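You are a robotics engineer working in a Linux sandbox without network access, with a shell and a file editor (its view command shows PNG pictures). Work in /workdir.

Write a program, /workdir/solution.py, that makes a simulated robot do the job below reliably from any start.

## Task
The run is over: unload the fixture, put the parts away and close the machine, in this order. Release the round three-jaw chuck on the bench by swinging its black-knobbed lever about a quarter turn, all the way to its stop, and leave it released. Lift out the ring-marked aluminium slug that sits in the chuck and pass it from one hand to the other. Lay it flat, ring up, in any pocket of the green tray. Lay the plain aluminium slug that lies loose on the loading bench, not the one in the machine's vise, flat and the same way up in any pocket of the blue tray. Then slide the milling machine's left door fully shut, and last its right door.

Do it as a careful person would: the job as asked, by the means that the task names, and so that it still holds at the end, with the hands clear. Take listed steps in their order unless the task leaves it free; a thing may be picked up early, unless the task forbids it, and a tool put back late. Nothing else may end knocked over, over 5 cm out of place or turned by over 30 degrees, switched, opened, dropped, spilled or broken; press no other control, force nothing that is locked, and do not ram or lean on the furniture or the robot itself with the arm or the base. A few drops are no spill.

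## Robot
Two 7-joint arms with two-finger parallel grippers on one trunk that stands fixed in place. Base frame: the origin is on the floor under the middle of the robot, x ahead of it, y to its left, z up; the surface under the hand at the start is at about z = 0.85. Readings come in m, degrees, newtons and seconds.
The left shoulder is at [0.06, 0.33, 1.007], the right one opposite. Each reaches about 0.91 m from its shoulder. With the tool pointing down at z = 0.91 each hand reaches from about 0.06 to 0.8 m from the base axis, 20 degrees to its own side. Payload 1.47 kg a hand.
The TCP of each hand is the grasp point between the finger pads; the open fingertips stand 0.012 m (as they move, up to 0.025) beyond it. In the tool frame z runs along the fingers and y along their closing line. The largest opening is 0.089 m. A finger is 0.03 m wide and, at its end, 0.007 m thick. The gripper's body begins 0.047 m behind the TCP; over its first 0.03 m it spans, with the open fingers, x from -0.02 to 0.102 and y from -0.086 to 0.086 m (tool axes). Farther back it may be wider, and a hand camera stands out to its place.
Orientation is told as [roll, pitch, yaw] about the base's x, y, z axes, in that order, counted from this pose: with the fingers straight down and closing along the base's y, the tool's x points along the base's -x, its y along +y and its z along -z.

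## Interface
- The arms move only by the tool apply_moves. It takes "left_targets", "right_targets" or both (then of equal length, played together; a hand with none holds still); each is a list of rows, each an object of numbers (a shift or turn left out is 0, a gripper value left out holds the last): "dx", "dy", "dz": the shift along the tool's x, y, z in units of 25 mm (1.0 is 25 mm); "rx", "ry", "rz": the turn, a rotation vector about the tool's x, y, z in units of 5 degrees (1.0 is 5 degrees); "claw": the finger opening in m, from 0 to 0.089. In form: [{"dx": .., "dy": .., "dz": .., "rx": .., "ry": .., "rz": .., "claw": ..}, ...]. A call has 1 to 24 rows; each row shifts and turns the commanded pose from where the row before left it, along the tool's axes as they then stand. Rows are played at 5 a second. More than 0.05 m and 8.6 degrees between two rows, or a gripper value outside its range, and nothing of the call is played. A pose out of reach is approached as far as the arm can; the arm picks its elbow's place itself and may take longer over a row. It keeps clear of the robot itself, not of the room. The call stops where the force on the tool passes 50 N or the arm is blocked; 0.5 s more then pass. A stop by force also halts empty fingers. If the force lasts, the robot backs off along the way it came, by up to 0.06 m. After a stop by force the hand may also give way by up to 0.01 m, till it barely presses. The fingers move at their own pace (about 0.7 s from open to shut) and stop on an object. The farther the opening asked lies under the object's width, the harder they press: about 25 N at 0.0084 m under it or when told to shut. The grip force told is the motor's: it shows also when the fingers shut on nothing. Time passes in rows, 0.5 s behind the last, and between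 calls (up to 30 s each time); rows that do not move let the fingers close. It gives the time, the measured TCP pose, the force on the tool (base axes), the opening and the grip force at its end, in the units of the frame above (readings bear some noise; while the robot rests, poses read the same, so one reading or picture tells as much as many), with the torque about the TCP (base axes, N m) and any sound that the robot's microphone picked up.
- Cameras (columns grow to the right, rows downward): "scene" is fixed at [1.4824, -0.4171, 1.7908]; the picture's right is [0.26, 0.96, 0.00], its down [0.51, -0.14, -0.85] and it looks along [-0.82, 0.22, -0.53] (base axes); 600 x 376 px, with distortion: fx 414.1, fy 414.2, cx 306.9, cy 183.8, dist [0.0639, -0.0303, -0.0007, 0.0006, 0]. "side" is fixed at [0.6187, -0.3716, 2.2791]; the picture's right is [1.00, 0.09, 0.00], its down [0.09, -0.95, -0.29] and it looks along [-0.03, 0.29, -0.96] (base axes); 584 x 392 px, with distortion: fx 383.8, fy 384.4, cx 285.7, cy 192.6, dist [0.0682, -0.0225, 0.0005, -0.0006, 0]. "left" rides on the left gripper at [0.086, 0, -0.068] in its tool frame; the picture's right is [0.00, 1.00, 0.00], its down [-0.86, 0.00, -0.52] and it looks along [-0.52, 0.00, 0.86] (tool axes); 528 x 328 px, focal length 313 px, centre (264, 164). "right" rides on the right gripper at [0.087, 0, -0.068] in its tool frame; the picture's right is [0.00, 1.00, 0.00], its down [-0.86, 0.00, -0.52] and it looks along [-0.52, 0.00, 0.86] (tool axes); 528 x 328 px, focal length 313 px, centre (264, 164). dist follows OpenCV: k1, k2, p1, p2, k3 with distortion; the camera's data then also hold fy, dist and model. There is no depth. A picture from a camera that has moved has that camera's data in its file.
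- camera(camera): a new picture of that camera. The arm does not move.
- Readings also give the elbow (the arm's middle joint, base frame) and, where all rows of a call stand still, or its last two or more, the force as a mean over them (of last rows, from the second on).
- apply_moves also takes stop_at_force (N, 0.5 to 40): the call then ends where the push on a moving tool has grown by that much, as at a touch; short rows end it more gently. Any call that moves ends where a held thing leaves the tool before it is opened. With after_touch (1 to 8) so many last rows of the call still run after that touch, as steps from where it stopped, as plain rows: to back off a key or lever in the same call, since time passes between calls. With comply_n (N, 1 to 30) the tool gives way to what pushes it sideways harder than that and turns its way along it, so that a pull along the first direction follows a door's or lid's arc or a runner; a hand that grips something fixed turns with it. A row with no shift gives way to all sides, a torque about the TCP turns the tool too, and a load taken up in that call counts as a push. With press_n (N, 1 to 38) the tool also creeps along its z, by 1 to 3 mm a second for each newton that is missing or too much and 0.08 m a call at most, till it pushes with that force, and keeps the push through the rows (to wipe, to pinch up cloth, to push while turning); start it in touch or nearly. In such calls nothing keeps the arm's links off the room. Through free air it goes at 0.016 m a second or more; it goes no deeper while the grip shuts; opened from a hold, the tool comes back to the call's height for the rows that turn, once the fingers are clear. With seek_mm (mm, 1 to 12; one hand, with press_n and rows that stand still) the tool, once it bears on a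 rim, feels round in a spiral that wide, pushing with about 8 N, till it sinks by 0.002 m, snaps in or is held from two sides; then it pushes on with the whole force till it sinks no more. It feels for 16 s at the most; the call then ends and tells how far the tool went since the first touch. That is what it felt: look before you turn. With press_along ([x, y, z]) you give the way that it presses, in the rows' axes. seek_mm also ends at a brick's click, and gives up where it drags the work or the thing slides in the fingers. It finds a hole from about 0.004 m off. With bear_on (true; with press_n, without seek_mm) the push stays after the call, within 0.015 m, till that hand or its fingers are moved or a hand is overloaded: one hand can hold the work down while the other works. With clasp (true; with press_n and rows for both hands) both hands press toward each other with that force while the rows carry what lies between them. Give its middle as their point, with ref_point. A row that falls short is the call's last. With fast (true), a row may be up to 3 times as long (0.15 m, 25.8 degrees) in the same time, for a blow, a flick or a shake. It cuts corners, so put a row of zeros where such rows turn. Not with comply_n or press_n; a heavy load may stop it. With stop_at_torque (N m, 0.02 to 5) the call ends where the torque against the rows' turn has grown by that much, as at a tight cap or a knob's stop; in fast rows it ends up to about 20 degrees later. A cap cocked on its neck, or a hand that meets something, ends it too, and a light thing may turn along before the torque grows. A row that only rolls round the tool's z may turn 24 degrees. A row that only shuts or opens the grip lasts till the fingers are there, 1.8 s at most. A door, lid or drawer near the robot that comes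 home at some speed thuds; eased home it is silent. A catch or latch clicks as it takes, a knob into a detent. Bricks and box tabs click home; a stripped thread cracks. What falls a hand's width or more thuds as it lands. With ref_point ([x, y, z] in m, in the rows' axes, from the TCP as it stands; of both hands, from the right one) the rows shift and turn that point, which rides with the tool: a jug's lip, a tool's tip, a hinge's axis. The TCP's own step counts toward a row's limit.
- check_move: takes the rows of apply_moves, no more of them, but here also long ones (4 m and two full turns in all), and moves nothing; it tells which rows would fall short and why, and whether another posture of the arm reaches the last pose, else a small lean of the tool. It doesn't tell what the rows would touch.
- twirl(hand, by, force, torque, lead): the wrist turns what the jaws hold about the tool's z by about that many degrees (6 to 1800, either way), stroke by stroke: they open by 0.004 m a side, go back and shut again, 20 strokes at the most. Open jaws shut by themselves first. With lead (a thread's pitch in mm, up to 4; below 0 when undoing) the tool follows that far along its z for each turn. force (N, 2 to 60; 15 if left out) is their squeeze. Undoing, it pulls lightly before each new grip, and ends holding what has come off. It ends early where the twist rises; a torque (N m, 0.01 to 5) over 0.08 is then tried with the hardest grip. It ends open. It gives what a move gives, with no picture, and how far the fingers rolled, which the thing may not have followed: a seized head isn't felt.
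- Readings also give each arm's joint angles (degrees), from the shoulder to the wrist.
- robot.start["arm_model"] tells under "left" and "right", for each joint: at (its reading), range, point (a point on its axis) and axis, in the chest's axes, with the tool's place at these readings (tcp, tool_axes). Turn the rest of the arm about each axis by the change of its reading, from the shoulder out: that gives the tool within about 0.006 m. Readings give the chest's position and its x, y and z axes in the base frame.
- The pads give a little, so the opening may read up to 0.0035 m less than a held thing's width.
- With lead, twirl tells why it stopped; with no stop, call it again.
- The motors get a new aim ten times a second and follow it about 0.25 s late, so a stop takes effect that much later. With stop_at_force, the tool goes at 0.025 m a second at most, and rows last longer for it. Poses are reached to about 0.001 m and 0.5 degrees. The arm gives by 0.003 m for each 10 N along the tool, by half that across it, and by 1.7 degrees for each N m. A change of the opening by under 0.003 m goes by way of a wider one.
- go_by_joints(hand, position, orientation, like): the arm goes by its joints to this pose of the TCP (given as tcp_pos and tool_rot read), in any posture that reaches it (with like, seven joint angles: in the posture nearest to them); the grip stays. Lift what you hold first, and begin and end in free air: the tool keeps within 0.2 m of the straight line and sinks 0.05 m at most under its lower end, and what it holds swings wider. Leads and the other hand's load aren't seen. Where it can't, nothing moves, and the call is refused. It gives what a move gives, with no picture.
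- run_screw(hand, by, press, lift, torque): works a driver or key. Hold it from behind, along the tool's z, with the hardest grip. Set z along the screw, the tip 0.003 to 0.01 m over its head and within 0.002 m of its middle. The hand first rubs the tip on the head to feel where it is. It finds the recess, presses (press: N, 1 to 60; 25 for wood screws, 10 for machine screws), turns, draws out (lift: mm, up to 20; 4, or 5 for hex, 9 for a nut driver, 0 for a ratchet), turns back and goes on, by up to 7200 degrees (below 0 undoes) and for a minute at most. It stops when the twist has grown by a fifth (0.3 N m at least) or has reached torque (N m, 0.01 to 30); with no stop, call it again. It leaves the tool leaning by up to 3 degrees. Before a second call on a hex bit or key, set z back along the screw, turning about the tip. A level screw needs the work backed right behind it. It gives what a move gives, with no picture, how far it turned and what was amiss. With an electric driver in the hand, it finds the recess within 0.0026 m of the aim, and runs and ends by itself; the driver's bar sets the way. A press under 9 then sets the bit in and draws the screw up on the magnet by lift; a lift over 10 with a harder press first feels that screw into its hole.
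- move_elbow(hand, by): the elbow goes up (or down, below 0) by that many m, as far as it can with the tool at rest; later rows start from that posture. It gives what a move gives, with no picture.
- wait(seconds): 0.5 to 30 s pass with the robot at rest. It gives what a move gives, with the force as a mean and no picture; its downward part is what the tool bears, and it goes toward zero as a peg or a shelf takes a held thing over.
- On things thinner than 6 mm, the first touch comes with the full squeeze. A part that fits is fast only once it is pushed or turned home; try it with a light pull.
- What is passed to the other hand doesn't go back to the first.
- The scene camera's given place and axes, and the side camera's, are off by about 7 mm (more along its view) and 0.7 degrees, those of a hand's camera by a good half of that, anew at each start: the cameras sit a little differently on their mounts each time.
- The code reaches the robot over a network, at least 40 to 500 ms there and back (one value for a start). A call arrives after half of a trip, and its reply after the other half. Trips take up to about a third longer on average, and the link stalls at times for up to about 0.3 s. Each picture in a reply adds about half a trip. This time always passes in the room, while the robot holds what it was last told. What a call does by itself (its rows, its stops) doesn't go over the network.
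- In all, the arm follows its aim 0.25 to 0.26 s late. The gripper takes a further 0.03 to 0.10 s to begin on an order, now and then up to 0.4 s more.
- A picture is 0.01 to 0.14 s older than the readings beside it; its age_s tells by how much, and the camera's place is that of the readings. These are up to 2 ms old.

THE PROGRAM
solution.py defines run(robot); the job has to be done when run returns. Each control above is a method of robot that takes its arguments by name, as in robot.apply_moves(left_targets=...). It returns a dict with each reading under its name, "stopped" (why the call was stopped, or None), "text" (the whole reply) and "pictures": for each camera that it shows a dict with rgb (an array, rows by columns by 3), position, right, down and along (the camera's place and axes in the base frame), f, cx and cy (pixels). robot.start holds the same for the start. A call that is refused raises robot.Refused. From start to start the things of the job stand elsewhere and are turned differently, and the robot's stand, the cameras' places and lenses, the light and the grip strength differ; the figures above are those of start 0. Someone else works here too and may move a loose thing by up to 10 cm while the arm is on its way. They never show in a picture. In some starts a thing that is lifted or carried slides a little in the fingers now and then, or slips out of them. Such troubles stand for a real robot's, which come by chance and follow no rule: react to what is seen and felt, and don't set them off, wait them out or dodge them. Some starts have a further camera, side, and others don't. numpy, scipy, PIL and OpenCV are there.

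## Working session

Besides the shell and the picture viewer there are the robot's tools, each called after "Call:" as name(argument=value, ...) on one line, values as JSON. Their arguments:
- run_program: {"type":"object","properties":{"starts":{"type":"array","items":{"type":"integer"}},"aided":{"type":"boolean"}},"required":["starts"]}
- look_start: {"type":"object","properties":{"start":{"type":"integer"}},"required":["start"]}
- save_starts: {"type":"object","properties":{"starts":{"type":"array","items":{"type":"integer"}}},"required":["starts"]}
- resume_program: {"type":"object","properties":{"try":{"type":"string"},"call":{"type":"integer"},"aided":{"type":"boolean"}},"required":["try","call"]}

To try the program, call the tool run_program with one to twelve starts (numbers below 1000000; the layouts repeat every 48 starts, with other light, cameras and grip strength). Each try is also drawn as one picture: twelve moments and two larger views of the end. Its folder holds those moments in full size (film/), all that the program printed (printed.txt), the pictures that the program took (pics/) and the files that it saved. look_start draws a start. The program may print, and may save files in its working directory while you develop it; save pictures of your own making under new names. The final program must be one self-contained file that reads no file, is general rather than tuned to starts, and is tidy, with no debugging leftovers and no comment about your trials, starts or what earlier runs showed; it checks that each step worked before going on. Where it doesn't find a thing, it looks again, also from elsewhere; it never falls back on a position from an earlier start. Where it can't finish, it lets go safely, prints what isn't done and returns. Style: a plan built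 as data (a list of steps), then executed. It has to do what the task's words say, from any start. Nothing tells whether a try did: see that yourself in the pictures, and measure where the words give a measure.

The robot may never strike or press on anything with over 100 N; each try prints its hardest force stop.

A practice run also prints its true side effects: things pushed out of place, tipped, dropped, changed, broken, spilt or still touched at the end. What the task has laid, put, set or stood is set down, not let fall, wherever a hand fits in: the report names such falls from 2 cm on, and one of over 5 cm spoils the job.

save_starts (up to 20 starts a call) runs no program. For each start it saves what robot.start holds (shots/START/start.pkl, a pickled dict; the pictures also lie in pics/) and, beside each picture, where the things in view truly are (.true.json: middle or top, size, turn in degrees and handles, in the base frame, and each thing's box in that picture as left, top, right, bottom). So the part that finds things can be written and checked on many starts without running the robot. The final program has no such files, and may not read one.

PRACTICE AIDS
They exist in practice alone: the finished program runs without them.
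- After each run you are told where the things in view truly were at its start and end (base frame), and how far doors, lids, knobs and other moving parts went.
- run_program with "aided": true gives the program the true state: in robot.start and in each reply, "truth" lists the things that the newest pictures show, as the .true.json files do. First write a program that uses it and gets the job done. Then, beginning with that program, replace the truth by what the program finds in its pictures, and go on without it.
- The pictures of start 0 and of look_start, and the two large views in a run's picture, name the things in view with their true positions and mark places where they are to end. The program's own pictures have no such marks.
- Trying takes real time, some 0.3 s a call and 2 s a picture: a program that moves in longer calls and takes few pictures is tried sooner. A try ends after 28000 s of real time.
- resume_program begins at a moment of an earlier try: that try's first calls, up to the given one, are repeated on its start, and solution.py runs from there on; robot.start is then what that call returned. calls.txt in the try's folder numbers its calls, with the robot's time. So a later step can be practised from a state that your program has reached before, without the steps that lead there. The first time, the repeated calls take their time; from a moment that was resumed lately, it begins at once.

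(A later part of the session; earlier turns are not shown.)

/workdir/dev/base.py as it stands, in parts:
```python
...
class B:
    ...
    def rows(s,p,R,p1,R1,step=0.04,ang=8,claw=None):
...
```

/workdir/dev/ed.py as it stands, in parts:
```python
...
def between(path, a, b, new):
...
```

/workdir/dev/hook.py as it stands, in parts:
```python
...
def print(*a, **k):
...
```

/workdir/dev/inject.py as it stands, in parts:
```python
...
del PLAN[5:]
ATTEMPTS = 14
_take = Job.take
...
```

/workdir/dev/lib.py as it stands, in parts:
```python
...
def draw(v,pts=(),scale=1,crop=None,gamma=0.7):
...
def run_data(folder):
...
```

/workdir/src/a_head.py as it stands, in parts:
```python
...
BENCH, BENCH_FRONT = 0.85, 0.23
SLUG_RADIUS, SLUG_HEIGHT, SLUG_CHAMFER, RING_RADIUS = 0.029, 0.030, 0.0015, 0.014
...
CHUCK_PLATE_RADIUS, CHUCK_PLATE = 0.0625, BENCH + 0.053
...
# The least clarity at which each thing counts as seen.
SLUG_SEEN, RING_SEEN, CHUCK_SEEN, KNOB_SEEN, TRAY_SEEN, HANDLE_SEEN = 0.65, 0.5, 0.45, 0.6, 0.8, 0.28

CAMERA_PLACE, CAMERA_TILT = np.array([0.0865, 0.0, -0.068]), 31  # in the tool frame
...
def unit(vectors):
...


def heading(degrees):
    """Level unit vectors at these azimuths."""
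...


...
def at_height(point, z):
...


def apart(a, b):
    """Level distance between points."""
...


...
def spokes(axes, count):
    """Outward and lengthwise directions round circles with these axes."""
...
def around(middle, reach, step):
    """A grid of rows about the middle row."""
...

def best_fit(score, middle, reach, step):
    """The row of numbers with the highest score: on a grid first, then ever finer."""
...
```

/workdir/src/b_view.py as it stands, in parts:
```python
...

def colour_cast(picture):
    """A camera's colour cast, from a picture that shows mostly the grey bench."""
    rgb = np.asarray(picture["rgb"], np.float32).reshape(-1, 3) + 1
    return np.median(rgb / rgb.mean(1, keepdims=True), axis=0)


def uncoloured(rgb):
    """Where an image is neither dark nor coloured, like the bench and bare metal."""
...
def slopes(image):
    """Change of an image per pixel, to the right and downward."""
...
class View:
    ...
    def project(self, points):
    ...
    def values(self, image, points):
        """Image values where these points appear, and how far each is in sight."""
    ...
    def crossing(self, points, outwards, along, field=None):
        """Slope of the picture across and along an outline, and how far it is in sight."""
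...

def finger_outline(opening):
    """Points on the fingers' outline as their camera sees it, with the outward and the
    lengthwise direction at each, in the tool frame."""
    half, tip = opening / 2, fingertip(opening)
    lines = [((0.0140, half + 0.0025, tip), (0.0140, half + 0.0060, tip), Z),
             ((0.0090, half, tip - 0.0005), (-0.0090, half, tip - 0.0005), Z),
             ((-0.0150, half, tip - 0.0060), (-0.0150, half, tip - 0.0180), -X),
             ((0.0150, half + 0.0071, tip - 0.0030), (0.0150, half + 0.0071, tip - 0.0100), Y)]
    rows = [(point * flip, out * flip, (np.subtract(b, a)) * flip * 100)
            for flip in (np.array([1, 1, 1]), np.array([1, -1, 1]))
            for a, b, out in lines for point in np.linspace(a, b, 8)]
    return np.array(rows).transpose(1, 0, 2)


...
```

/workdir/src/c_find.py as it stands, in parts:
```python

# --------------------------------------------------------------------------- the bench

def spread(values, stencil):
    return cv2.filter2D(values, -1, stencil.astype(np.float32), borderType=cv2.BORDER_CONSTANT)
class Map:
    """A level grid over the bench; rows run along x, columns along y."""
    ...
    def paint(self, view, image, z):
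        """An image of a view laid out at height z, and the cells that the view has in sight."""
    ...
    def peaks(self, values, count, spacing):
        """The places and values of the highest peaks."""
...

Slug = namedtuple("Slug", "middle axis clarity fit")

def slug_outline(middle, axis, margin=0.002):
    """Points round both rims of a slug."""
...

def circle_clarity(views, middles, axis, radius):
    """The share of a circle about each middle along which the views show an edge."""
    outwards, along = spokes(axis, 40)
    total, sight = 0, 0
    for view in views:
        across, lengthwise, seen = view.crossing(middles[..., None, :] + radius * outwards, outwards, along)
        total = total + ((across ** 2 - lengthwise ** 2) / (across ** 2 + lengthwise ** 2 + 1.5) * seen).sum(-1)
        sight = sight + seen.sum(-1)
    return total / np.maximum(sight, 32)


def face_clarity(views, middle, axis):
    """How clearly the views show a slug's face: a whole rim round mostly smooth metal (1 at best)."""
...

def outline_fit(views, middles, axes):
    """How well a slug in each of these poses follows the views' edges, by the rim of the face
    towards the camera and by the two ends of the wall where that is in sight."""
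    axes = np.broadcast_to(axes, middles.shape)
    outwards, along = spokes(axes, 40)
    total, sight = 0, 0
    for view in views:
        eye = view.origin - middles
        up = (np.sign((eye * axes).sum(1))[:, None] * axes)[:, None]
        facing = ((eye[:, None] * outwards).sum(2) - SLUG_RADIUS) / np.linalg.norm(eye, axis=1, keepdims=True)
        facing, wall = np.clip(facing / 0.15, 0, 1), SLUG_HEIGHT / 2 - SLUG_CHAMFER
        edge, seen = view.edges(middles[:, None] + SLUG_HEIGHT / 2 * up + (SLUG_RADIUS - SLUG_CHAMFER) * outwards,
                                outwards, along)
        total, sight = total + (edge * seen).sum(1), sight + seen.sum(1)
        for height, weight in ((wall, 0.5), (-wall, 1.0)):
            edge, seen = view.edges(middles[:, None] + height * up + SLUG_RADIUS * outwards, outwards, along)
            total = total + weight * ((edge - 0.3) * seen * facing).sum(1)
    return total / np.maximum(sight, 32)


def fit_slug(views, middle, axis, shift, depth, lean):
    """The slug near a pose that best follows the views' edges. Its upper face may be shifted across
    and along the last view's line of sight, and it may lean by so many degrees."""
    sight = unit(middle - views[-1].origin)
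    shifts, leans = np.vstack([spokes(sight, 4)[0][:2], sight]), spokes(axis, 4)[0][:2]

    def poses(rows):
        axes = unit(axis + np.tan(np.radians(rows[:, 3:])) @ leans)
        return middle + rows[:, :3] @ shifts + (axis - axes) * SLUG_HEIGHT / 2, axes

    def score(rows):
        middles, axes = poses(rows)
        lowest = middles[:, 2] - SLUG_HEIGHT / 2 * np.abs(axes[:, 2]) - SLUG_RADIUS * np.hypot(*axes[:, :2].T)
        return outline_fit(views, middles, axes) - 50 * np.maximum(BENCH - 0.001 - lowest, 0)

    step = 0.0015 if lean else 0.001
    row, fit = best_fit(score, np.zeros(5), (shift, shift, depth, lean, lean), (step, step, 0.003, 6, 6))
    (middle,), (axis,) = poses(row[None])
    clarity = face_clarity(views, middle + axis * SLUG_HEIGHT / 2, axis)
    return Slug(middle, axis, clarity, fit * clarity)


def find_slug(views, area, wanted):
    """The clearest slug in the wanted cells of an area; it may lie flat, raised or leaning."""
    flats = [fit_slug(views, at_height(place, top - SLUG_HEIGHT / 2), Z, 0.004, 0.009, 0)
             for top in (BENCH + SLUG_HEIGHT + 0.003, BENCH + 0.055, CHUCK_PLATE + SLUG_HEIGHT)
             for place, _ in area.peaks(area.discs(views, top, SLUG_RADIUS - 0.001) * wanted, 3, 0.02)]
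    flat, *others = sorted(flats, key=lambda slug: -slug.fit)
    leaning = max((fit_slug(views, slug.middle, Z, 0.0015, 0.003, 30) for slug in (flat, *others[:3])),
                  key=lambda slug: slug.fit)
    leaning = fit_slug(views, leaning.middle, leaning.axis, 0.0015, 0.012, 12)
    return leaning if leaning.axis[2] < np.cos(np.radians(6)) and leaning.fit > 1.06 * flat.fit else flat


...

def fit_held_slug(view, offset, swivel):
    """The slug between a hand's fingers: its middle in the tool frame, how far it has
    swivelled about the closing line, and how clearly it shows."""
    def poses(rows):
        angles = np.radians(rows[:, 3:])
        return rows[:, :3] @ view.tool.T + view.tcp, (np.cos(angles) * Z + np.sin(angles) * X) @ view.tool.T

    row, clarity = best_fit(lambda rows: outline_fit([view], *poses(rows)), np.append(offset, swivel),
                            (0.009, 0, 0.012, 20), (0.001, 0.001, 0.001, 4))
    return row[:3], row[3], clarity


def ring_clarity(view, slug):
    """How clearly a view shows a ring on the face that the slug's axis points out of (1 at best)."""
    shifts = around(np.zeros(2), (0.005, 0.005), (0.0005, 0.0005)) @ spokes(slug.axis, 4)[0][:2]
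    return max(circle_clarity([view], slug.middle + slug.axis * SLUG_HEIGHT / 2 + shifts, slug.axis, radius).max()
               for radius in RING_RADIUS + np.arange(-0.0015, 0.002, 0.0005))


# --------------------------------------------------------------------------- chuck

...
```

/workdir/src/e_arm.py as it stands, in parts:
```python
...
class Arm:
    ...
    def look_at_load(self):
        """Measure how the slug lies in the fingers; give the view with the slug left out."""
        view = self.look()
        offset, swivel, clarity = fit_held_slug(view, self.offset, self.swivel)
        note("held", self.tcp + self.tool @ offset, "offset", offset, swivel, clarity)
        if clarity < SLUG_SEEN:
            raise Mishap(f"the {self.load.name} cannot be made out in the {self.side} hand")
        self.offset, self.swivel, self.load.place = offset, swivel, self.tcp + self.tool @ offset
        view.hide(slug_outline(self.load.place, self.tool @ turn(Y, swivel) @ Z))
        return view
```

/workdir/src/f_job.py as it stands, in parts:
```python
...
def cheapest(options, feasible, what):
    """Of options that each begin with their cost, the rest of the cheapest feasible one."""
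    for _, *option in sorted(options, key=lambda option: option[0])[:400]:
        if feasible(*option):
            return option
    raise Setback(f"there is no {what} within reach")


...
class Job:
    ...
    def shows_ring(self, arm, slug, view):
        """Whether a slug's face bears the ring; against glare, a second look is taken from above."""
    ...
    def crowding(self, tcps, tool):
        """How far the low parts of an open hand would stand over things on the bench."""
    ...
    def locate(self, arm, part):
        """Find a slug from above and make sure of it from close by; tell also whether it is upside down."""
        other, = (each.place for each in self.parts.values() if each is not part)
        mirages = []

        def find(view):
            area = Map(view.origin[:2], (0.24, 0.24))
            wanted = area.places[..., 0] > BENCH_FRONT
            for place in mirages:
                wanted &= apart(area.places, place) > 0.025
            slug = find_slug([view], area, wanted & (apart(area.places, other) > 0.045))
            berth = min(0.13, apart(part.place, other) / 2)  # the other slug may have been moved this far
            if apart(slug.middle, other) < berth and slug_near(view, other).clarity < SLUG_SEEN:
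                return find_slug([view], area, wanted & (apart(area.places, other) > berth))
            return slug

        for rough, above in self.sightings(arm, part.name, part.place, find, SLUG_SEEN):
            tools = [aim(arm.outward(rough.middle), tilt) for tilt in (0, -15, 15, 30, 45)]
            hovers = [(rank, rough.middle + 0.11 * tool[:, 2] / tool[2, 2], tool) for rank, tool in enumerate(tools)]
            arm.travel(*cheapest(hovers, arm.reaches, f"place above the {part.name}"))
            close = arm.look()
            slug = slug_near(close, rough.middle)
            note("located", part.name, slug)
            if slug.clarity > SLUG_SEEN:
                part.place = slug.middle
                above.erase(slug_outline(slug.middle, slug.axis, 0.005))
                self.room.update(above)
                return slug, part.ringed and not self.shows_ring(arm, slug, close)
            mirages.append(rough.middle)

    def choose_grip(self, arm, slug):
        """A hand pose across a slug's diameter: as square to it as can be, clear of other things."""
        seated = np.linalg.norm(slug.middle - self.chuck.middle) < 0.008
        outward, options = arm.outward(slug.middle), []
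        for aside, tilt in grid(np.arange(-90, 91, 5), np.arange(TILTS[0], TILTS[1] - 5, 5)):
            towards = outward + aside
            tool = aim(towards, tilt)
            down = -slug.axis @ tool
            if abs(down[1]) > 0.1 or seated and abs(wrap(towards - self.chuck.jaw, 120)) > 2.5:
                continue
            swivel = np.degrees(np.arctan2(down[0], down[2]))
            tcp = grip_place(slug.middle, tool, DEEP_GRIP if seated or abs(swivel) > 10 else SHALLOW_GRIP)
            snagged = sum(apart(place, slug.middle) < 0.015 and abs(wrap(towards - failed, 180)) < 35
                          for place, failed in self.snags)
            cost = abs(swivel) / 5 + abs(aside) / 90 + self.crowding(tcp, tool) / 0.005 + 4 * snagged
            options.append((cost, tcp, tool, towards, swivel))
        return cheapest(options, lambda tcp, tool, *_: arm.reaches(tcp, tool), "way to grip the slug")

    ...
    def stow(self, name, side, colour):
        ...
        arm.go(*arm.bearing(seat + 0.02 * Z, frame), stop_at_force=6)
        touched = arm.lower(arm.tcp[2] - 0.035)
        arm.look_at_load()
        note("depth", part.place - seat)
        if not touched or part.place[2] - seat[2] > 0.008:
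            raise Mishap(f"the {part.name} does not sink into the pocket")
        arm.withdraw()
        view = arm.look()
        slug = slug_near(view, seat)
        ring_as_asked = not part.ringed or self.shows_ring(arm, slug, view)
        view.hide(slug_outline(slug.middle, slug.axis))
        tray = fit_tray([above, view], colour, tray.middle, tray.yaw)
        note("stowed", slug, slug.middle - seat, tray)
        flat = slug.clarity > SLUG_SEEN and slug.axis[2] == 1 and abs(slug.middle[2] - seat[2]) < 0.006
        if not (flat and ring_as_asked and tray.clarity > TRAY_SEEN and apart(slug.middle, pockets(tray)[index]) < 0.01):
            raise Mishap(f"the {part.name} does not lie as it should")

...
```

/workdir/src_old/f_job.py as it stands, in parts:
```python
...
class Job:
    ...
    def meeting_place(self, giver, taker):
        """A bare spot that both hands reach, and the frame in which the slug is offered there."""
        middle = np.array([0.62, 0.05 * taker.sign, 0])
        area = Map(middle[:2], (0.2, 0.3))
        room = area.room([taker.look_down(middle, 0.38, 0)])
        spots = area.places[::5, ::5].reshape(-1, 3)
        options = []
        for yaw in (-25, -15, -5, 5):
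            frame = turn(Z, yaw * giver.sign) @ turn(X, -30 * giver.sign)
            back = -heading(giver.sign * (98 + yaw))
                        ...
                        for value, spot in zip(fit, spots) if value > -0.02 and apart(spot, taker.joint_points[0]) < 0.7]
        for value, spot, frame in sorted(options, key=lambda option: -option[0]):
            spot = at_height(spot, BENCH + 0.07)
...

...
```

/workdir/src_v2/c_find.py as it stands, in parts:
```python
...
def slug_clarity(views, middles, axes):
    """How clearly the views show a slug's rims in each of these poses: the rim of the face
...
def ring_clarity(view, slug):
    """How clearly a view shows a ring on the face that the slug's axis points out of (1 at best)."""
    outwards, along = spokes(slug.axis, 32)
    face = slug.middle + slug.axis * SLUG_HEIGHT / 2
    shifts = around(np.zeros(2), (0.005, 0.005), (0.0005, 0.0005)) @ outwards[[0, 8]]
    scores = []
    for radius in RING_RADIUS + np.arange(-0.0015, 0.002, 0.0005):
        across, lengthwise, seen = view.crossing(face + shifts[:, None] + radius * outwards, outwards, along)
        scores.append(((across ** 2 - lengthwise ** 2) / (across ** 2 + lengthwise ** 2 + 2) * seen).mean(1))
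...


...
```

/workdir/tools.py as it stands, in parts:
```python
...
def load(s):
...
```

```bash
cd /workdir; cat > dev/t16.py <<'EOF'
from dev.lib import *
ims=[]
for arg in sys.argv[1:]:
    run,ids=arg.split(':'); D=run_data('runs/'+run)
    for i in map(int,ids.split(',')):
        d=D[i]; v=V(d); c=min((np.array(d['known'][n]['centre']) for n in (RING,PLAIN)),key=lambda c:np.linalg.norm(v.project(c)-v.centre)); u=v.project(c)
        im=cv2.copyMakeBorder(draw(v),200,200,200,200,cv2.BORDER_CONSTANT)
        x,y=int(u[0])+200,int(u[1])+200; r=int(313*0.06/np.linalg.norm(c-v.origin))
        ims.append(cv2.resize(im[y-r:y+r,x-r:x+r],(300,300),interpolation=cv2.INTER_CUBIC))
while len(ims)%4: ims.append(ims[0]*0)
cv2.imwrite('v/a.png',np.vstack([np.hstack(ims[i:i+4]) for i in range(0,len(ims),4)]))
EOF
python -m dev.t16 018_start38:27,28,31,32,35,36 018_start26:12,13,23 018_start27:12,13,15
```

```text
(no output)
```

View /workdir/v/a.png

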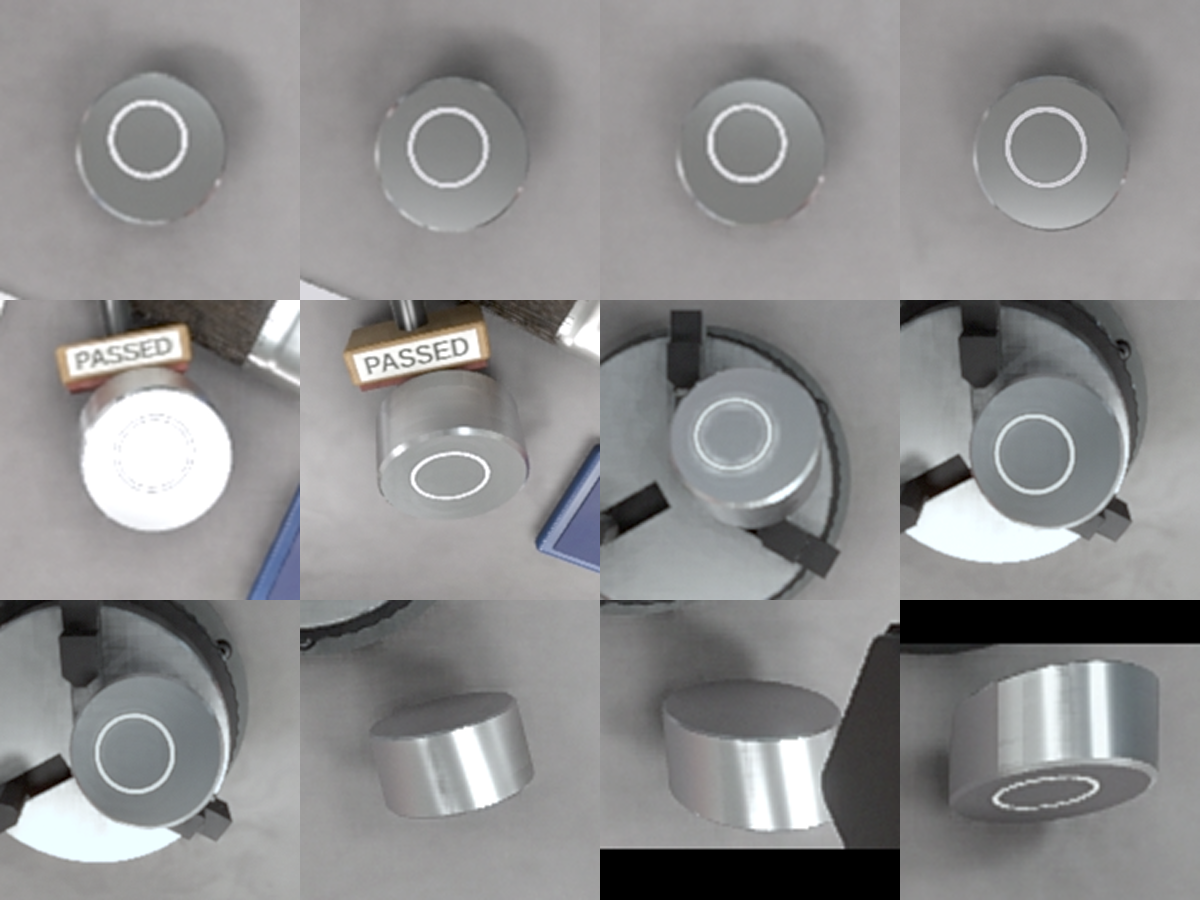

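```bash
cd /workdir; for f in runs/01[2-6]_*; do grep -B1 -A6 "PRINT.*left the" $f/log.txt | awk -v f=$f '/PRINT/{print f, prev; want=1} want&&/ pic .*(ring|round)/{print "     ->",$0; want=0} {prev=$0}' | sed -e 's/ F \[.*\] w / w /; s/ q \[[^]]*\]//; s/runs.//' | cut -c1-150; done; ls -d runs/01[2-6]_* | wc -l; python -m dev.mkset | head -1
```

```text
012_start3 54 go<pick<lay<stow r t 106.1 [ 0.6719 -0.0714  0.9759] w 0.0001 stopped in row 5 (right hand): the held thing left the tool; the commanded
     -> 57 pic 15 ring- [0.672, -0.072, 0.865] tilt 0 round [0.485, 0.417, 0.865] tilt 0
012_start3 85 travel<lay<stow l t 154.3 [0.3374 0.2234 0.9752] w 0.0002 stopped (left hand): the held thing left the tool; the commanded pose is now t
     -> 88 pic 24 ring- [0.354, -0.316, 0.876] tilt 13 round [0.454, 0.311, 0.865] tilt 0
012_start4 54 go<pick<lay<stow r t 107.1 [ 0.6797 -0.0672  0.9738] w 0.0002 stopped in row 5 (right hand): the held thing left the tool; the commanded
     -> 57 pic 15 ring- [0.68, -0.065, 0.865] tilt 0 round [0.411, 0.531, 0.865] tilt 0
012_start8 31 travel<hand_over<pass_slug l t 70.4 [ 0.6211 -0.0332  0.9751] w 0.0 stopped (left hand): the held thing left the tool; the commanded pos
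     -> 35 pic 11 ring- [0.699, 0.111, 0.865] tilt 0 round [0.313, 0.327, 0.865] tilt 0
013_start3 72 <genexpr><go<set_down<clear_hand r t 143.4 [ 0.6835 -0.0718  0.9734] w 0.0 stopped in row 1 (right hand): the held thing left the tool; 
013_start3 119 travel<stow l t 225.8 [0.3374 0.2227 0.9752] w 0.0 stopped (left hand): the held thing left the tool; the commanded pose is now the mea
     -> 125 pic 28 ring- [0.361, -0.322, 0.87] tilt 0 round [0.464, 0.351, 0.865] tilt 0
013_start8 36 travel<travel<pass_slug l t 83.9 [0.656  0.1888 0.9756] w 0.0472  
013_start8 54 <genexpr><go<take<pass_slug l t 120.3 [0.6505 0.168  0.9043] w 0.0 stopped in row 1 (left hand): the held thing left the tool; the comma
013_start8 129 <genexpr><go<take<stow l t 269.7 [0.3139 0.3264 0.9054] w 0.0 stopped in row 1 (left hand): the held thing left the tool; the commanded
014_start13 34 <genexpr><rise<take<pass_slug l t 67.0 [0.6468 0.3598 0.9753] w 0.0  
015_start44 69 <genexpr><rise<take<pass_slug l t 139.3 [0.4406 0.0808 0.9745] w 0.0 stopped in row 4 (left hand): the held thing left the tool; the co
35
Counter({('flat', True): 154, ('flat', False): 120, ('lean', True): 19, ('side', False): 10, ('lean', False): 6, ('side', True): 1})
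```

```bash
cd /workdir; cat > dev/mkset.py <<'EOF'
from dev.lib import *
import collections
S=[]
for f in sorted(glob.glob('runs/01[4-9]_*')+glob.glob('runs/0[2-9]*')):
    try: D=run_data(f)
    except Exception as e: continue
    seen=set()
    for i,d in enumerate(D):
        if not d['known'] or d['holding']: continue
        if not ('locat' in d['tag'] or 'sighting' in d['tag'] or d['tag'].startswith('stow')) or 'handle' in d['tag'] or 'knob' in d['tag']: continue
        if 'sightings<releas' in d['tag'] or 'sightings<stow' in d['tag']: continue
        v=V(d)
        for t in d['truth']:
            if t['name'] not in (RING,PLAIN): continue
            c=np.array(t['centre'])
            if v.values(v.grey,slug_outline(c,Z))[1].mean()<0.7: continue
            if apart(c,v.origin)>0.2: continue
            key=(tuple(c),tuple((v.origin/0.02).round()))
            if key in seen: continue
            seen.add(key)
            kind='side' if 70<t['tilt']<110 else 'lean' if 6<t['tilt']<174 else 'flat'
            S.append(dict(run=f[5:],i=i,d=d,t=t,kind=kind,close=not d['tag'].startswith('look_down')))
print(collections.Counter((s['kind'],s['close']) for s in S))
pickle.dump(S,open('dev/set.pkl','wb'))
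EOF
python -m dev.mkset
cat > dev/e1.py <<'EOF'
from dev.ed import *
between('src/c_find.py','    def discs(self','class Room','''    def shapes(self, views, z, outline, normals, inside):
        """For each cell, how well the views show a shape of bare metal about it at height z (1 at best).
        Stencils give its edges, the azimuths across them in radians, and its inside."""
        outline, votes, sight = outline / outline.sum(), 0, 0
        for view in views:
            rgb, seen = self.paint(view, view.rgb, z)
            gy, gx = slopes(rgb.mean(2)).transpose(2, 0, 1)
            weight = seen / (gx ** 2 + gy ** 2 + 9)
            edges = (spread((gx ** 2 - gy ** 2) * weight, outline * np.cos(2 * normals))
                     + spread(2 * gx * gy * weight, outline * np.sin(2 * normals)))
            votes = votes + edges * spread(np.float32(uncoloured(rgb)), inside / inside.sum())
            sight = sight + spread(seen, outline)
        return votes / np.maximum(sight, 0.8)

    def discs(self, views, z, radius):
        """Votes for a level disc."""
        dx, dy = self.offsets(radius + 2 * self.cell)
        rim = np.maximum(1 - np.abs(np.hypot(dx, dy) - radius) / self.cell, 0)
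        return self.shapes(views, z, rim, np.arctan2(dy, dx), np.hypot(dx, dy) < 0.8 * radius)

    def rollers(self, views, yaw):
        """Votes for a slug on its side: two rims, and streaks on the wall between them."""
        offsets = self.offsets(0.035)
        along, across = (np.abs(np.tensordot(heading(angle)[:2], offsets, 1)) for angle in (yaw, yaw + 90))
        rims = (np.abs(along - SLUG_HEIGHT / 2) < 0.002) & (across < 0.8 * SLUG_RADIUS)
        wall = (along < 0.4 * SLUG_HEIGHT) & (across < SLUG_RADIUS)
        return self.shapes(views, BENCH + 1.7 * SLUG_RADIUS, rims / rims.sum() + wall / wall.sum(),
                           np.radians(yaw + 90 * wall), wall)


''')
EOF
python -m dev.e1
cat > dev/t13.py <<'EOF'
from dev.lib import *
from multiprocessing import Pool
cv2.setNumThreads(1)
S=pickle.load(open('dev/set.pkl','rb'))
def fit_roller(views, place, yaw):
    row, fit = best_fit(lambda rows: outline_fit(views, rows[:, :3], heading(rows[:, 3])),
                            (*place[:2], BENCH + SLUG_RADIUS, yaw), (0.008, 0.008, 0, 12), (0.001, 0.001, 1, 4))
    return row[:3], heading(row[3])
def cands(v,area,wanted):
    flats = [fit_slug([v], at_height(place, top - SLUG_HEIGHT / 2), Z, 0.004, 0.009, 0)
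             for top in (BENCH + SLUG_HEIGHT + 0.003, BENCH + 0.055, CHUCK_PLATE + SLUG_HEIGHT)
             for place, _ in area.peaks(area.discs([v], top, SLUG_RADIUS - 0.001) * wanted, 3, 0.02)]
    flats.sort(key=lambda s:-s.fit)
    lean=[fit_slug([v], s.middle, Z, 0.0015, 0.003, 30) for s in flats[:4]]
    b=max(lean,key=lambda s:s.fit); lean.append(fit_slug([v], b.middle, b.axis, 0.0015, 0.012, 12))
    rollers = [(*area.peaks(area.rollers([v], yaw) * wanted, 1, 0)[0], yaw) for yaw in range(0, 180, 15)]
    rollers = [fit_roller([v], place, yaw) for place, _, yaw in sorted(rollers, key=lambda r: -r[1])[:5]]
    return [(s[0],s[1]) for s in flats+lean+rollers]
def job(k):
    a=S[k]; v=V(a['d']);c=np.array(a['t']['centre']); K=a['d']['known']; T=[np.array(K[n]['centre']) for n in (RING,PLAIN)]; o=max(T,key=lambda t:apart(t,c))
    near=Map(c[:2],(0.06,0.06)); area=Map(v.origin[:2],(0.24,0.24)); P=area.places
    if a['close']: return k,cands(v,near,apart(near.places,c)<0.025),[]
    return k,cands(v,area,(apart(P,o)>0.05)&(P[...,0]>0.23)),cands(v,area,(apart(P,o)>0.08)&(apart(P,c)>0.08)&(P[...,0]>0.23)) if k%2 else []
if __name__=='__main__':
    pickle.dump(Pool(2).map(job,range(len(S)),chunksize=4),open('dev/cands.pkl','wb'))
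EOF
time OMP_NUM_THREADS=1 OPENBLAS_NUM_THREADS=1 python -m dev.t13
```

```text
Counter({('flat', True): 151, ('flat', False): 137, ('lean', False): 18, ('side', False): 13, ('lean', True): 7, ('side', True): 1})
real	7m28.495s
user	13m8.162s
sys	1m33.940s
```

```bash
cd /workdir; cat > dev/t14.py <<'EOF'
from dev.lib import *
S=pickle.load(open('dev/set.pkl','rb')); C=pickle.load(open('dev/cands.pkl','rb'))
def al(v,p,o,a):
    x,l,seen=v.crossing(p,o,a); return ((x*x-l*l)/(x*x+l*l+1.5)*seen).sum(),seen.sum()
def feats(v,m,ax):
    out,along=spokes(ax,40); eye=v.origin-m; up=np.sign(eye@ax)*ax
    f=(out@eye-SLUG_RADIUS)/np.linalg.norm(eye); wall=f>0.1; w=SLUG_HEIGHT/2-SLUG_CHAMFER
    rim=al(v,m+up*SLUG_HEIGHT/2+(SLUG_RADIUS-SLUG_CHAMFER)*out,out,along)
    far=al(v,(m-up*w+SLUG_RADIUS*out)[wall],out[wall],along[wall]) if wall.any() else (0,0)
    # streaks: slope along the axis on the wall
    if wall.any():
        pts=m+SLUG_RADIUS*out[wall]+np.array([-0.007,0,0.007])[:,None,None]*ax
        x,l,seen=v.crossing(pts,ax+0*pts,along[wall]); streak=(((abs(x)<4+0.3*abs(l))*seen).sum(),seen.sum())
    else: streak=(0,0)
    side=np.nonzero(np.diff(f>0,append=f[0]>0))[0]
    if len(side)==2:
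        e=eye-(eye@ax)*ax; d=np.linalg.norm(e); e/=d; n=np.cross(ax,e); c=SLUG_RADIUS/d
        o=np.array([c*e+s*np.sqrt(1-c*c)*n for s in (-1,1)])
        pts=m+SLUG_RADIUS*o+np.linspace(-0.01,0.01,5)[:,None,None]*ax
        sil=al(v,pts,o+0*pts,ax); sil=tuple(np.array(sil)*d/np.linalg.norm(eye))
    else: sil=(0,0)
    pts=m+up*SLUG_HEIGHT/2+np.array([0.004,0.008,0.019,0.022,0.024])[:,None,None]*out
    sl,seen=v.values(v.slopes,pts); face=(((np.linalg.norm(sl,axis=-1)<6)*seen).sum(),seen.sum())
    return [outline_fit([v],m[None],ax)[0],*rim,*far,*sil,*face,*streak,abs(eye@ax)/np.linalg.norm(eye),np.degrees(np.arccos(min(abs(ax[2]),1))),*m]
R=[]
for k,t,f in C:
    v=V(S[k]['d']); a=S[k]; K=a['d']['known']
    R.append((dict(run=a['run'],i=a['i'],kind=a['kind'],close=a['close'],c=np.array(a['t']['centre']),tilt=a['t']['tilt'],origin=v.origin,T=[np.array(K[n]['centre']) for n in (RING,PLAIN)]),np.array([feats(v,*s) for s in t]),np.array([feats(v,*s) for s in f])))
pickle.dump(R,open('dev/feat.pkl','wb'))
EOF
python -m dev.t14
cat > dev/t15.py <<'EOF'
from dev.lib import *
R=pickle.load(open('dev/feat.pkl','rb'))
def clar(F,wf,ws):
    fit,r,rn,f,fn,s,sn,fa,fan,st,stn,cos,lean=F[:,:13].T
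    edge=(r+wf*f+ws*s)/np.maximum(rn+wf*fn+ws*sn,32)
    wface=cos; wwall=np.sqrt(1-cos**2)*2
    smooth=(fa*wface+st*wwall*4)/np.maximum(fan*wface+stn*wwall*4,1)
    return np.maximum(edge,0)*np.minimum(smooth/0.8,1)
def pick(F,cl,p,margin,ground):
    merit=np.maximum(F[:,0],0)**p*cl; lean=F[:,12]
    merit=merit*np.where(lean==0,margin,np.where(lean<6,0,1))*np.where((lean==0)&(F[:,15]<0.873),ground,1)
    return merit.argmax()
for wf,ws,p,margin,ground in [(0,0,1,1.06,1),(1,1,1,1.06,1),(1,1,.5,1.06,1),(1,2,.5,1.06,1),(1,1,.5,1.1,1.05),(.5,1,.5,1.1,1.05),(1,1,.25,1.05,1.05),(1,1,0,1.05,1.05)]:
    print('--',wf,ws,p,margin,ground); out={}; fa=[]
    for a,T,F in R:
        cl=clar(T,wf,ws); j=pick(T,cl,p,margin,ground); e=np.linalg.norm(T[j,13:]-a['c'])*1000; tl=min(a['tilt'],180-a['tilt'])
        out.setdefault((a['kind'],a['close']),[]).append((cl[j],e,abs(T[j,12]-tl)))
        if len(F):
            cl=clar(F,wf,ws); j=pick(F,cl,p,margin,ground); fa.append((cl[j],F[j,12]))
    s=''
    for key in sorted(out):
        A=np.array(out[key]); lim=6 if key[1] else 20; ok=A[:,1]<lim
        s+='%s%s bad %d lean %d cl %s | '%(key[0],'C' if key[1] else 'F',(~ok).sum(),(A[:,2]>7).sum(),np.sort(A[ok,0])[:3])
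    fa=np.array(fa); print(s,'false',np.sort(fa[fa[:,1]<80,0])[-4:],np.sort(fa[fa[:,1]>80,0])[-4:])
EOF
python -m dev.t15 | sed 's/0\././g'
```

```text
-- 0 0 1 1.06 1
flatF bad 8 lean 60 cl [.66 .66 .73] | flatC bad 2 lean 2 cl [.67 .76 .77] | leanF bad 2 lean 4 cl [.57 .57 .59] | leanC bad 2 lean 3 cl [.87 .88 .94] | sideF bad 2 lean 0 cl [.64 .65 .66] | sideC bad 0 lean 0 cl [.81] |  false [.62 .63 .65 .73] [.97 .98 .99 1.  ]
-- 1 1 1 1.06 1
flatF bad 4 lean 14 cl [.65 .66 .7 ] | flatC bad 1 lean 1 cl [.68 .71 .71] | leanF bad 1 lean 4 cl [.47 .49 .58] | leanC bad 2 lean 2 cl [.79 .8  .92] | sideF bad 0 lean 0 cl [.47 .52 .61] | sideC bad 0 lean 0 cl [.82] |  false [.55 .56 .57 .64] [.65 .65 .68 .71]
-- 1 1 .5 1.06 1
flatF bad 3 lean 7 cl [.65 .66 .7 ] | flatC bad 1 lean 1 cl [.68 .71 .71] | leanF bad 1 lean 8 cl [.47 .49 .58] | leanC bad 2 lean 2 cl [.79 .8  .92] | sideF bad 0 lean 0 cl [.47 .52 .61] | sideC bad 0 lean 0 cl [.82] |  false [.55 .56 .57 .64] [.65 .65 .68 .71]
-- 1 2 .5 1.06 1
flatF bad 3 lean 6 cl [.65 .66 .68] | flatC bad 1 lean 1 cl [.7 .7 .7] | leanF bad 1 lean 10 cl [.42 .45 .58] | leanC bad 2 lean 2 cl [.77 .79 .9 ] | sideF bad 0 lean 0 cl [.45 .53 .58] | sideC bad 0 lean 0 cl [.81] |  false [.53 .55 .55 .58] [.6  .6  .61 .63]
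-- 1 1 .5 1.1 1.05
flatF bad 3 lean 4 cl [.65 .66 .7 ] | flatC bad 1 lean 0 cl [.68 .71 .71] | leanF bad 1 lean 10 cl [.47 .49 .58] | leanC bad 2 lean 2 cl [.79 .8  .92] | sideF bad 0 lean 0 cl [.47 .52 .61] | sideC bad 0 lean 0 cl [.82] |  false [.55 .56 .57 .64] [.65 .65 .68 .71]
-- .5 1 .5 1.1 1.05
flatF bad 3 lean 4 cl [.65 .66 .7 ] | flatC bad 1 lean 0 cl [.69 .73 .73] | leanF bad 2 lean 10 cl [.48 .58 .71] | leanC bad 2 lean 2 cl [.81 .82 .92] | sideF bad 0 lean 0 cl [.51 .51 .6 ] | sideC bad 0 lean 0 cl [.81] |  false [.54 .54 .57 .63] [.71 .73 .74 .74]
-- 1 1 .25 1.05 1.05
flatF bad 3 lean 4 cl [.65 .66 .7 ] | flatC bad 1 lean 0 cl [.68 .71 .71] | leanF bad 1 lean 12 cl [.47 .49 .58] | leanC bad 2 lean 2 cl [.79 .8  .92] | sideF bad 0 lean 0 cl [.47 .52 .61] | sideC bad 0 lean 0 cl [.82] |  false [.55 .56 .57 .64] [.65 .65 .68 .71]
-- 1 1 0 1.05 1.05
flatF bad 4 lean 3 cl [.65 .7  .7 ] | flatC bad 1 lean 0 cl [.68 .71 .71] | leanF bad 1 lean 13 cl [.47 .49 .58] | leanC bad 2 lean 2 cl [.79 .81 .92] | sideF bad 0 lean 0 cl [.47 .52 .61] | sideC bad 0 lean 0 cl [.82] |  false [.55 .56 .57 .64] [.65 .65 .68 .71]
```

```bash
cd /workdir; cat > dev/e1.py <<'EOF'
from dev.ed import *
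between('src/c_find.py','def circle_clarity','def outline_fit','''def slug_clarity(views, middle, axis):
    """The share of a slug's outline that the views show as an edge. It is less where the face is
    not smooth or the wall is not streaked lengthwise."""
    outwards, along = spokes(axis, 40)
    edged, smooth, half = np.zeros(2), np.zeros(2), SLUG_HEIGHT / 2
    for view in views:
        eye = unit(view.origin - middle)
        up, facing = np.sign(eye @ axis) * axis, outwards @ eye - SLUG_RADIUS / np.linalg.norm(view.origin - middle)
        wall, flanks = facing > 0.1, outwards[(facing > 0) & (np.minimum(np.roll(facing, 1), np.roll(facing, -1)) <= 0)]
        line, slant = middle + np.linspace(-0.01, 0.01, 7)[:, None, None] * axis, np.linalg.norm(np.cross(eye, axis))
        edged += view.edged(middle + half * up + (SLUG_RADIUS - SLUG_CHAMFER) * outwards, outwards, along)
        rings = np.array([0.004, 0.008, 0.019, 0.022, 0.024])[:, None, None] * outwards
        slope, seen = view.values(view.slopes, middle + half * up + rings)
        smooth += eye @ up * np.array([np.vdot(np.linalg.norm(slope, axis=-1) < 6, seen), seen.sum()])
        if wall.any():
            far_rim = middle - (half - SLUG_CHAMFER) * up + SLUG_RADIUS * outwards
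            edged += view.edged(far_rim[wall], outwards[wall], along[wall])
            edged += slant * view.edged(line + SLUG_RADIUS * flanks, flanks, axis)
            lengthwise, round_it, seen = view.crossing(line + SLUG_RADIUS * outwards[wall], axis, along[wall])
            smooth += 3 * slant * np.array([np.vdot(np.abs(lengthwise) < 4 + 0.3 * np.abs(round_it), seen), seen.sum()])
    return max(edged[0], 0) / max(edged[1], 32) * min(smooth[0] / max(0.8 * smooth[1], 1), 1)


''')
sub('src/b_view.py','''def finger_outline''','''XXXX''')
sub('src/b_view.py','''

XXXX''','''
    def edged(self, points, outwards, along):
        """How many of the points lie on an edge that runs that way, however faint, and how many are in sight."""
        across, lengthwise, seen = self.crossing(points, outwards, along)
        return np.array([np.vdot((across ** 2 - lengthwise ** 2) / (across ** 2 + lengthwise ** 2 + 1.5), seen),
                         seen.sum()])


def finger_outline''')
sub('src/c_find.py','''    clarity = face_clarity(views, middle + axis * SLUG_HEIGHT / 2, axis)
    return Slug(middle, axis, clarity, fit * clarity)
''','''    clarity = slug_clarity(views, middle, axis)
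    return Slug(middle, axis, clarity, np.sqrt(max(fit, 0)) * clarity)
''')
sub('src/c_find.py','"middle axis clarity fit"','"middle axis clarity merit"')
between('src/c_find.py','def find_slug','def fit_held_slug','''def find_roller(views, area, wanted):
    """The clearest slug that stands on its side in the wanted cells of an area."""
    peaks = [(*area.peaks(area.rollers(views, yaw) * wanted, 1, 0)[0], yaw) for yaw in range(0, 180, 15)]
    slugs = []
    for place, _, yaw in sorted(peaks, key=lambda peak: -peak[1])[:5]:
        row, _ = best_fit(lambda rows: outline_fit(views, rows[:, :3], heading(rows[:, 3])),
                          (*place[:2], BENCH + SLUG_RADIUS, yaw), (0.008, 0.008, 0, 12), (0.001, 0.001, 1, 4))
        slugs.append(fit_slug(views, row[:3], heading(row[3]), 0, 0, 0))
    return max(slugs, key=lambda slug: slug.merit)


def find_slug(views, area, wanted, guesses=()):
    """The clearest slug in the wanted cells of an area; it may lie flat or raised, lean or stand on its side."""
    flats = [fit_slug(views, at_height(place, top - SLUG_HEIGHT / 2), Z, 0.004, 0.009, 0)
             for top in (BENCH + SLUG_HEIGHT + 0.003, BENCH + 0.055, CHUCK_PLATE + SLUG_HEIGHT)
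             for place, _ in area.peaks(area.discs(views, top, SLUG_RADIUS - 0.001) * wanted, 3, 0.02)]
    flats.sort(key=lambda slug: -slug.merit)
    if flats[0].clarity > 0.9:
        return flats[0]
    leaning = max((fit_slug(views, slug.middle, Z, 0.0015, 0.003, 30) for slug in flats[:4]),
                  key=lambda slug: slug.merit)
    others = [fit_slug(views, slug.middle, slug.axis, 0.0015, 0.012, 12) for slug in (leaning, *guesses)]
    others = [slug for slug in (*others, find_roller(views, area, wanted)) if slug.axis[2] < np.cos(np.radians(6))]
    return max(flats[0], *others, key=lambda slug: slug.merit * (1.06 if slug is flats[0] else 1))


def slug_near(views, place, guesses=()):
    """The slug close to a place, as the last of the views shows it."""
    area = Map(place[:2], (0.06, 0.06))
    slug = find_slug(views, area, apart(area.places, place) < 0.025, guesses)
    return fit_slug(views[-1:], slug.middle, slug.axis, 0.003, 0, 0)


''')
between('src/c_find.py','''    shifts = around(np.zeros(2), (0.005, 0.005)''','\n\n# ------------------------------------------------------------------------'+'--- chuck','''    outwards, along = spokes(slug.axis, 32)
    face = slug.middle + slug.axis * SLUG_HEIGHT / 2
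    shifts = around(np.zeros(2), (0.005, 0.005), (0.0005, 0.0005)) @ outwards[[0, 8]]
    return max(view.edged(face + shifts[:, None] + radius * outwards, outwards, along)[0].max() / len(outwards)
               for radius in RING_RADIUS + np.arange(-0.0015, 0.002, 0.0005))
''')
sub('src/b_view.py','''        return np.array([np.vdot((across ** 2 - lengthwise ** 2) / (across ** 2 + lengthwise ** 2 + 1.5), seen),
                         seen.sum()])
''','''        return tally((across ** 2 - lengthwise ** 2) / (across ** 2 + lengthwise ** 2 + 1.5), seen)
''')
sub('src/b_view.py','''def colour_cast''','''def tally(values, seen):
    """The sum of the values in sight and how many are in sight, along the last axis."""
    return np.array([(values * seen).sum(-1), seen.sum(-1)])


def colour_cast''')
sub('src/c_find.py','eye @ up * np.array([np.vdot(np.linalg.norm(slope, axis=-1) < 6, seen), seen.sum()])','eye @ up * tally(np.linalg.norm(slope, axis=-1) < 6, seen).sum(1)')
sub('src/c_find.py','3 * slant * np.array([np.vdot(np.abs(lengthwise) < 4 + 0.3 * np.abs(round_it), seen), seen.sum()])','3 * slant * tally(np.abs(lengthwise) < 4 + 0.3 * np.abs(round_it), seen).sum(1)')
sub('src/c_find.py','view.edged(line + SLUG_RADIUS * flanks, flanks, axis)','view.edged(line + SLUG_RADIUS * flanks, flanks, axis).sum(1)')
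EOF
python -m dev.e1; cat > dev/t10.py <<'EOF'
from dev.lib import *
import time
from multiprocessing import Pool
cv2.setNumThreads(1)
S=pickle.load(open('dev/set.pkl','rb'))
def job(k):
    a,b=S[k],S[k+1]
    v=V(a['d']); w=V(b['d']); c=np.array(b['t']['centre']); T=[np.array(a['d']['known'][n]['centre']) for n in (RING,PLAIN)]
    o=max(T,key=lambda t:apart(t,c)); area=Map(v.origin[:2],(0.24,0.24)); P=area.places
    t0=time.time(); f=find_slug([v],area,(apart(P,o)>0.05)&(P[...,0]>0.23)); t1=time.time()
    g=slug_near([v,w],f.middle,[f]); t2=time.time(); h=slug_near([w],f.middle,[f])
    tl=min(b['t']['tilt'],180-b['t']['tilt'])
    return (a['run'],a['i'],b['kind'],*[(r.clarity,1000*np.linalg.norm(r.middle-c),np.degrees(np.arccos(abs(r.axis[2])))-tl) for r in (f,g,h)],t1-t0,t2-t1,ring_clarity(w,g),b['t']['name']==RING and b['t']['tilt']<80)
if __name__=='__main__':
    K=[k for k,(a,b) in enumerate(zip(S,S[1:])) if not(a['close'] or not b['close'] or a['run']!=b['run'] or a['i']+1!=b['i'] or a['t']['name']!=b['t']['name'] or apart(np.array(a['t']['centre']),np.array(b['t']['centre']))>0.002)]
    R=Pool(2).map(job,K,chunksize=4)
    for r in R:
        if r[2]!='flat' or r[3][0]<0.65 or r[4][0]<0.75 or r[4][1]>4 or r[5][1]>4 or abs(r[4][2])>3: print(*r[:3],*['| %.2f e%.0f l%.0f'%x for x in r[3:6]])
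    F=[r for r in R if r[2]=='flat']
    print(len(R),'err joint',np.percentile([r[4][1] for r in F],[50,90,100]),'single',np.percentile([r[5][1] for r in F],[50,90,100]),'cpu',np.mean([r[6:8] for r in R],0))
    print('ring',np.sort([r[8] for r in R if r[9]])[:4],np.sort([r[8] for r in R if not r[9]])[-4:])
EOF
OMP_NUM_THREADS=1 OPENBLAS_NUM_THREADS=1 python -m dev.t10
```

```text
014_start12 8 flat | 0.93 e4 l0 | 0.69 e2 l0 | 0.77 e2 l0
014_start18 8 flat | 0.91 e5 l0 | 0.68 e0 l0 | 0.74 e1 l0
014_start18 21 flat | 0.98 e3 l0 | 0.74 e1 l0 | 0.74 e1 l0
015_start22 8 flat | 0.97 e3 l0 | 0.65 e1 l0 | 0.73 e3 l0
016_start23 8 flat | 0.98 e2 l0 | 0.71 e1 l0 | 0.74 e2 l0
016_start24 8 flat | 0.98 e4 l0 | 0.70 e1 l0 | 0.72 e2 l0
017_start26 12 flat | 0.90 e5 l0 | 0.74 e2 l0 | 0.73 e3 l0
017_start26 16 lean | 0.95 e7 l-22 | 0.79 e2 l0 | 0.79 e2 l0
017_start26 27 lean | 0.80 e1 l-0 | 0.93 e0 l0 | 0.95 e2 l1
017_start26 45 lean | 0.97 e5 l-18 | 0.97 e2 l1 | 0.98 e3 l7
018_start26 12 lean | 0.76 e2 l1 | 0.91 e2 l1 | 0.94 e5 l-5
018_start26 25 flat | 0.93 e7 l0 | 0.73 e2 l0 | 0.73 e2 l0
018_start26 29 lean | 0.86 e9 l-22 | 0.82 e2 l-1 | 0.83 e1 l0
018_start26 54 lean | 0.98 e2 l-14 | 0.88 e0 l1 | 0.82 e7 l-8
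018_start38 8 flat | 0.96 e5 l0 | 0.70 e1 l0 | 0.72 e2 l0
018_start38 18 flat | 0.99 e3 l0 | 0.71 e1 l0 | 0.69 e1 l0
018_start38 27 flat | 0.66 e16 l7 | 0.71 e6 l0 | 0.77 e10 l11
018_start38 31 flat | 0.69 e9 l20 | 0.65 e1 l0 | 0.70 e1 l0
018_start38 35 lean | 0.98 e11 l-27 | 0.69 e0 l0 | 0.72 e2 l-4
108 err joint [1.27 2.38 6.1 ] single [1.29 2.85 9.9 ] cpu [0.86 3.06]
ring [0.69 0.71 0.87 0.87] [0.21 0.24 0.28 0.29]
```

```bash
cd /workdir; grep -n -B3 "MOVED job" runs/018_start26/log.txt | cut -c1-140 | head -12; cat > dev/e1.py <<'EOF'
from dev.ed import *
sub('src/f_job.py','slug_near(view, other).clarity','slug_near([view], other).clarity')
sub('src/f_job.py','slug_near(close, rough.middle)','slug_near([above, close], rough.middle, [rough])')
sub('src/f_job.py','slug_near(view, seat)','slug_near([view], seat)')
sub('src/f_job.py','''                return slug, part.ringed and not self.shows_ring(arm, slug, close)
''','''                if slug.axis[2] < 0.5:  # on its side: the outward face is the one that setting it down brings up
                    return slug._replace(axis=slug.axis * np.sign(slug.axis @ (slug.middle - arm.shoulder))), False
                return slug, part.ringed and not self.shows_ring(arm, slug, close)
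''')
sub('src/f_job.py','''            cost = abs(swivel) / 5 + abs(aside) / 90 + self.crowding(tcp, tool) / 0.005 + 4 * snagged
''','''            awkward = min(abs(swivel), 30) / 5 + abs(aside) / 90 + abs(tilt) / 100
            cost = awkward + self.crowding(tcp, tool) / 0.005 + 4 * snagged
''')
sub('src/f_job.py','option[0])[:400]:','option[0]):')
sub('src/a_head.py','''SLUG_SEEN, RING_SEEN, CHUCK_SEEN, KNOB_SEEN, TRAY_SEEN, HANDLE_SEEN = 0.65, 0.5, 0.45, 0.6, 0.8, 0.28
''','''SLUG_SEEN, HELD_SLUG_SEEN, RING_SEEN = 0.55, 0.65, 0.5
CHUCK_SEEN, KNOB_SEEN, TRAY_SEEN, HANDLE_SEEN = 0.45, 0.6, 0.8, 0.28
''')
sub('src/e_arm.py','clarity < SLUG_SEEN','clarity < HELD_SLUG_SEEN')
sub('dev/inject.py','ATTEMPTS = 14','ATTEMPTS = 9')
EOF
python -m dev.e1; cat > dev/t17.py <<'EOF'
from dev.lib import *
from multiprocessing import Pool
cv2.setNumThreads(1)
S=pickle.load(open('dev/set.pkl','rb'))
def job(k):
    a=S[k]; v=V(a['d']); c=np.array(a['t']['centre']); r=slug_near([v],c)
    return a['run'],a['i'],r.clarity,1000*(r.middle-c),r.axis[2],ring_clarity(v,r),a['t']['name']==RING
if __name__=='__main__':
    R=Pool(2).map(job,[k for k,a in enumerate(S) if a['d']['tag'].startswith('stow') and a['t']['centre'][2]>0.868 and apart(np.array(a['t']['centre']),a['d']['shot'][1])<0.04])
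    print(len(R),np.sort([r[2] for r in R])[:5],np.sort([abs(r[3][2]) for r in R])[-4:],np.sort([r[4] for r in R])[:3],np.sort([r[5] for r in R if r[6]])[:4])
EOF
OMP_NUM_THREADS=1 OPENBLAS_NUM_THREADS=1 python -m dev.t17; ./build_inj.sh 0 2
```

```text
46 [0.79 0.8  0.8  0.8  0.81] [0.86 0.95 1.1  1.12] [1. 1. 1.] [0.75 0.75 0.84 0.86]
```

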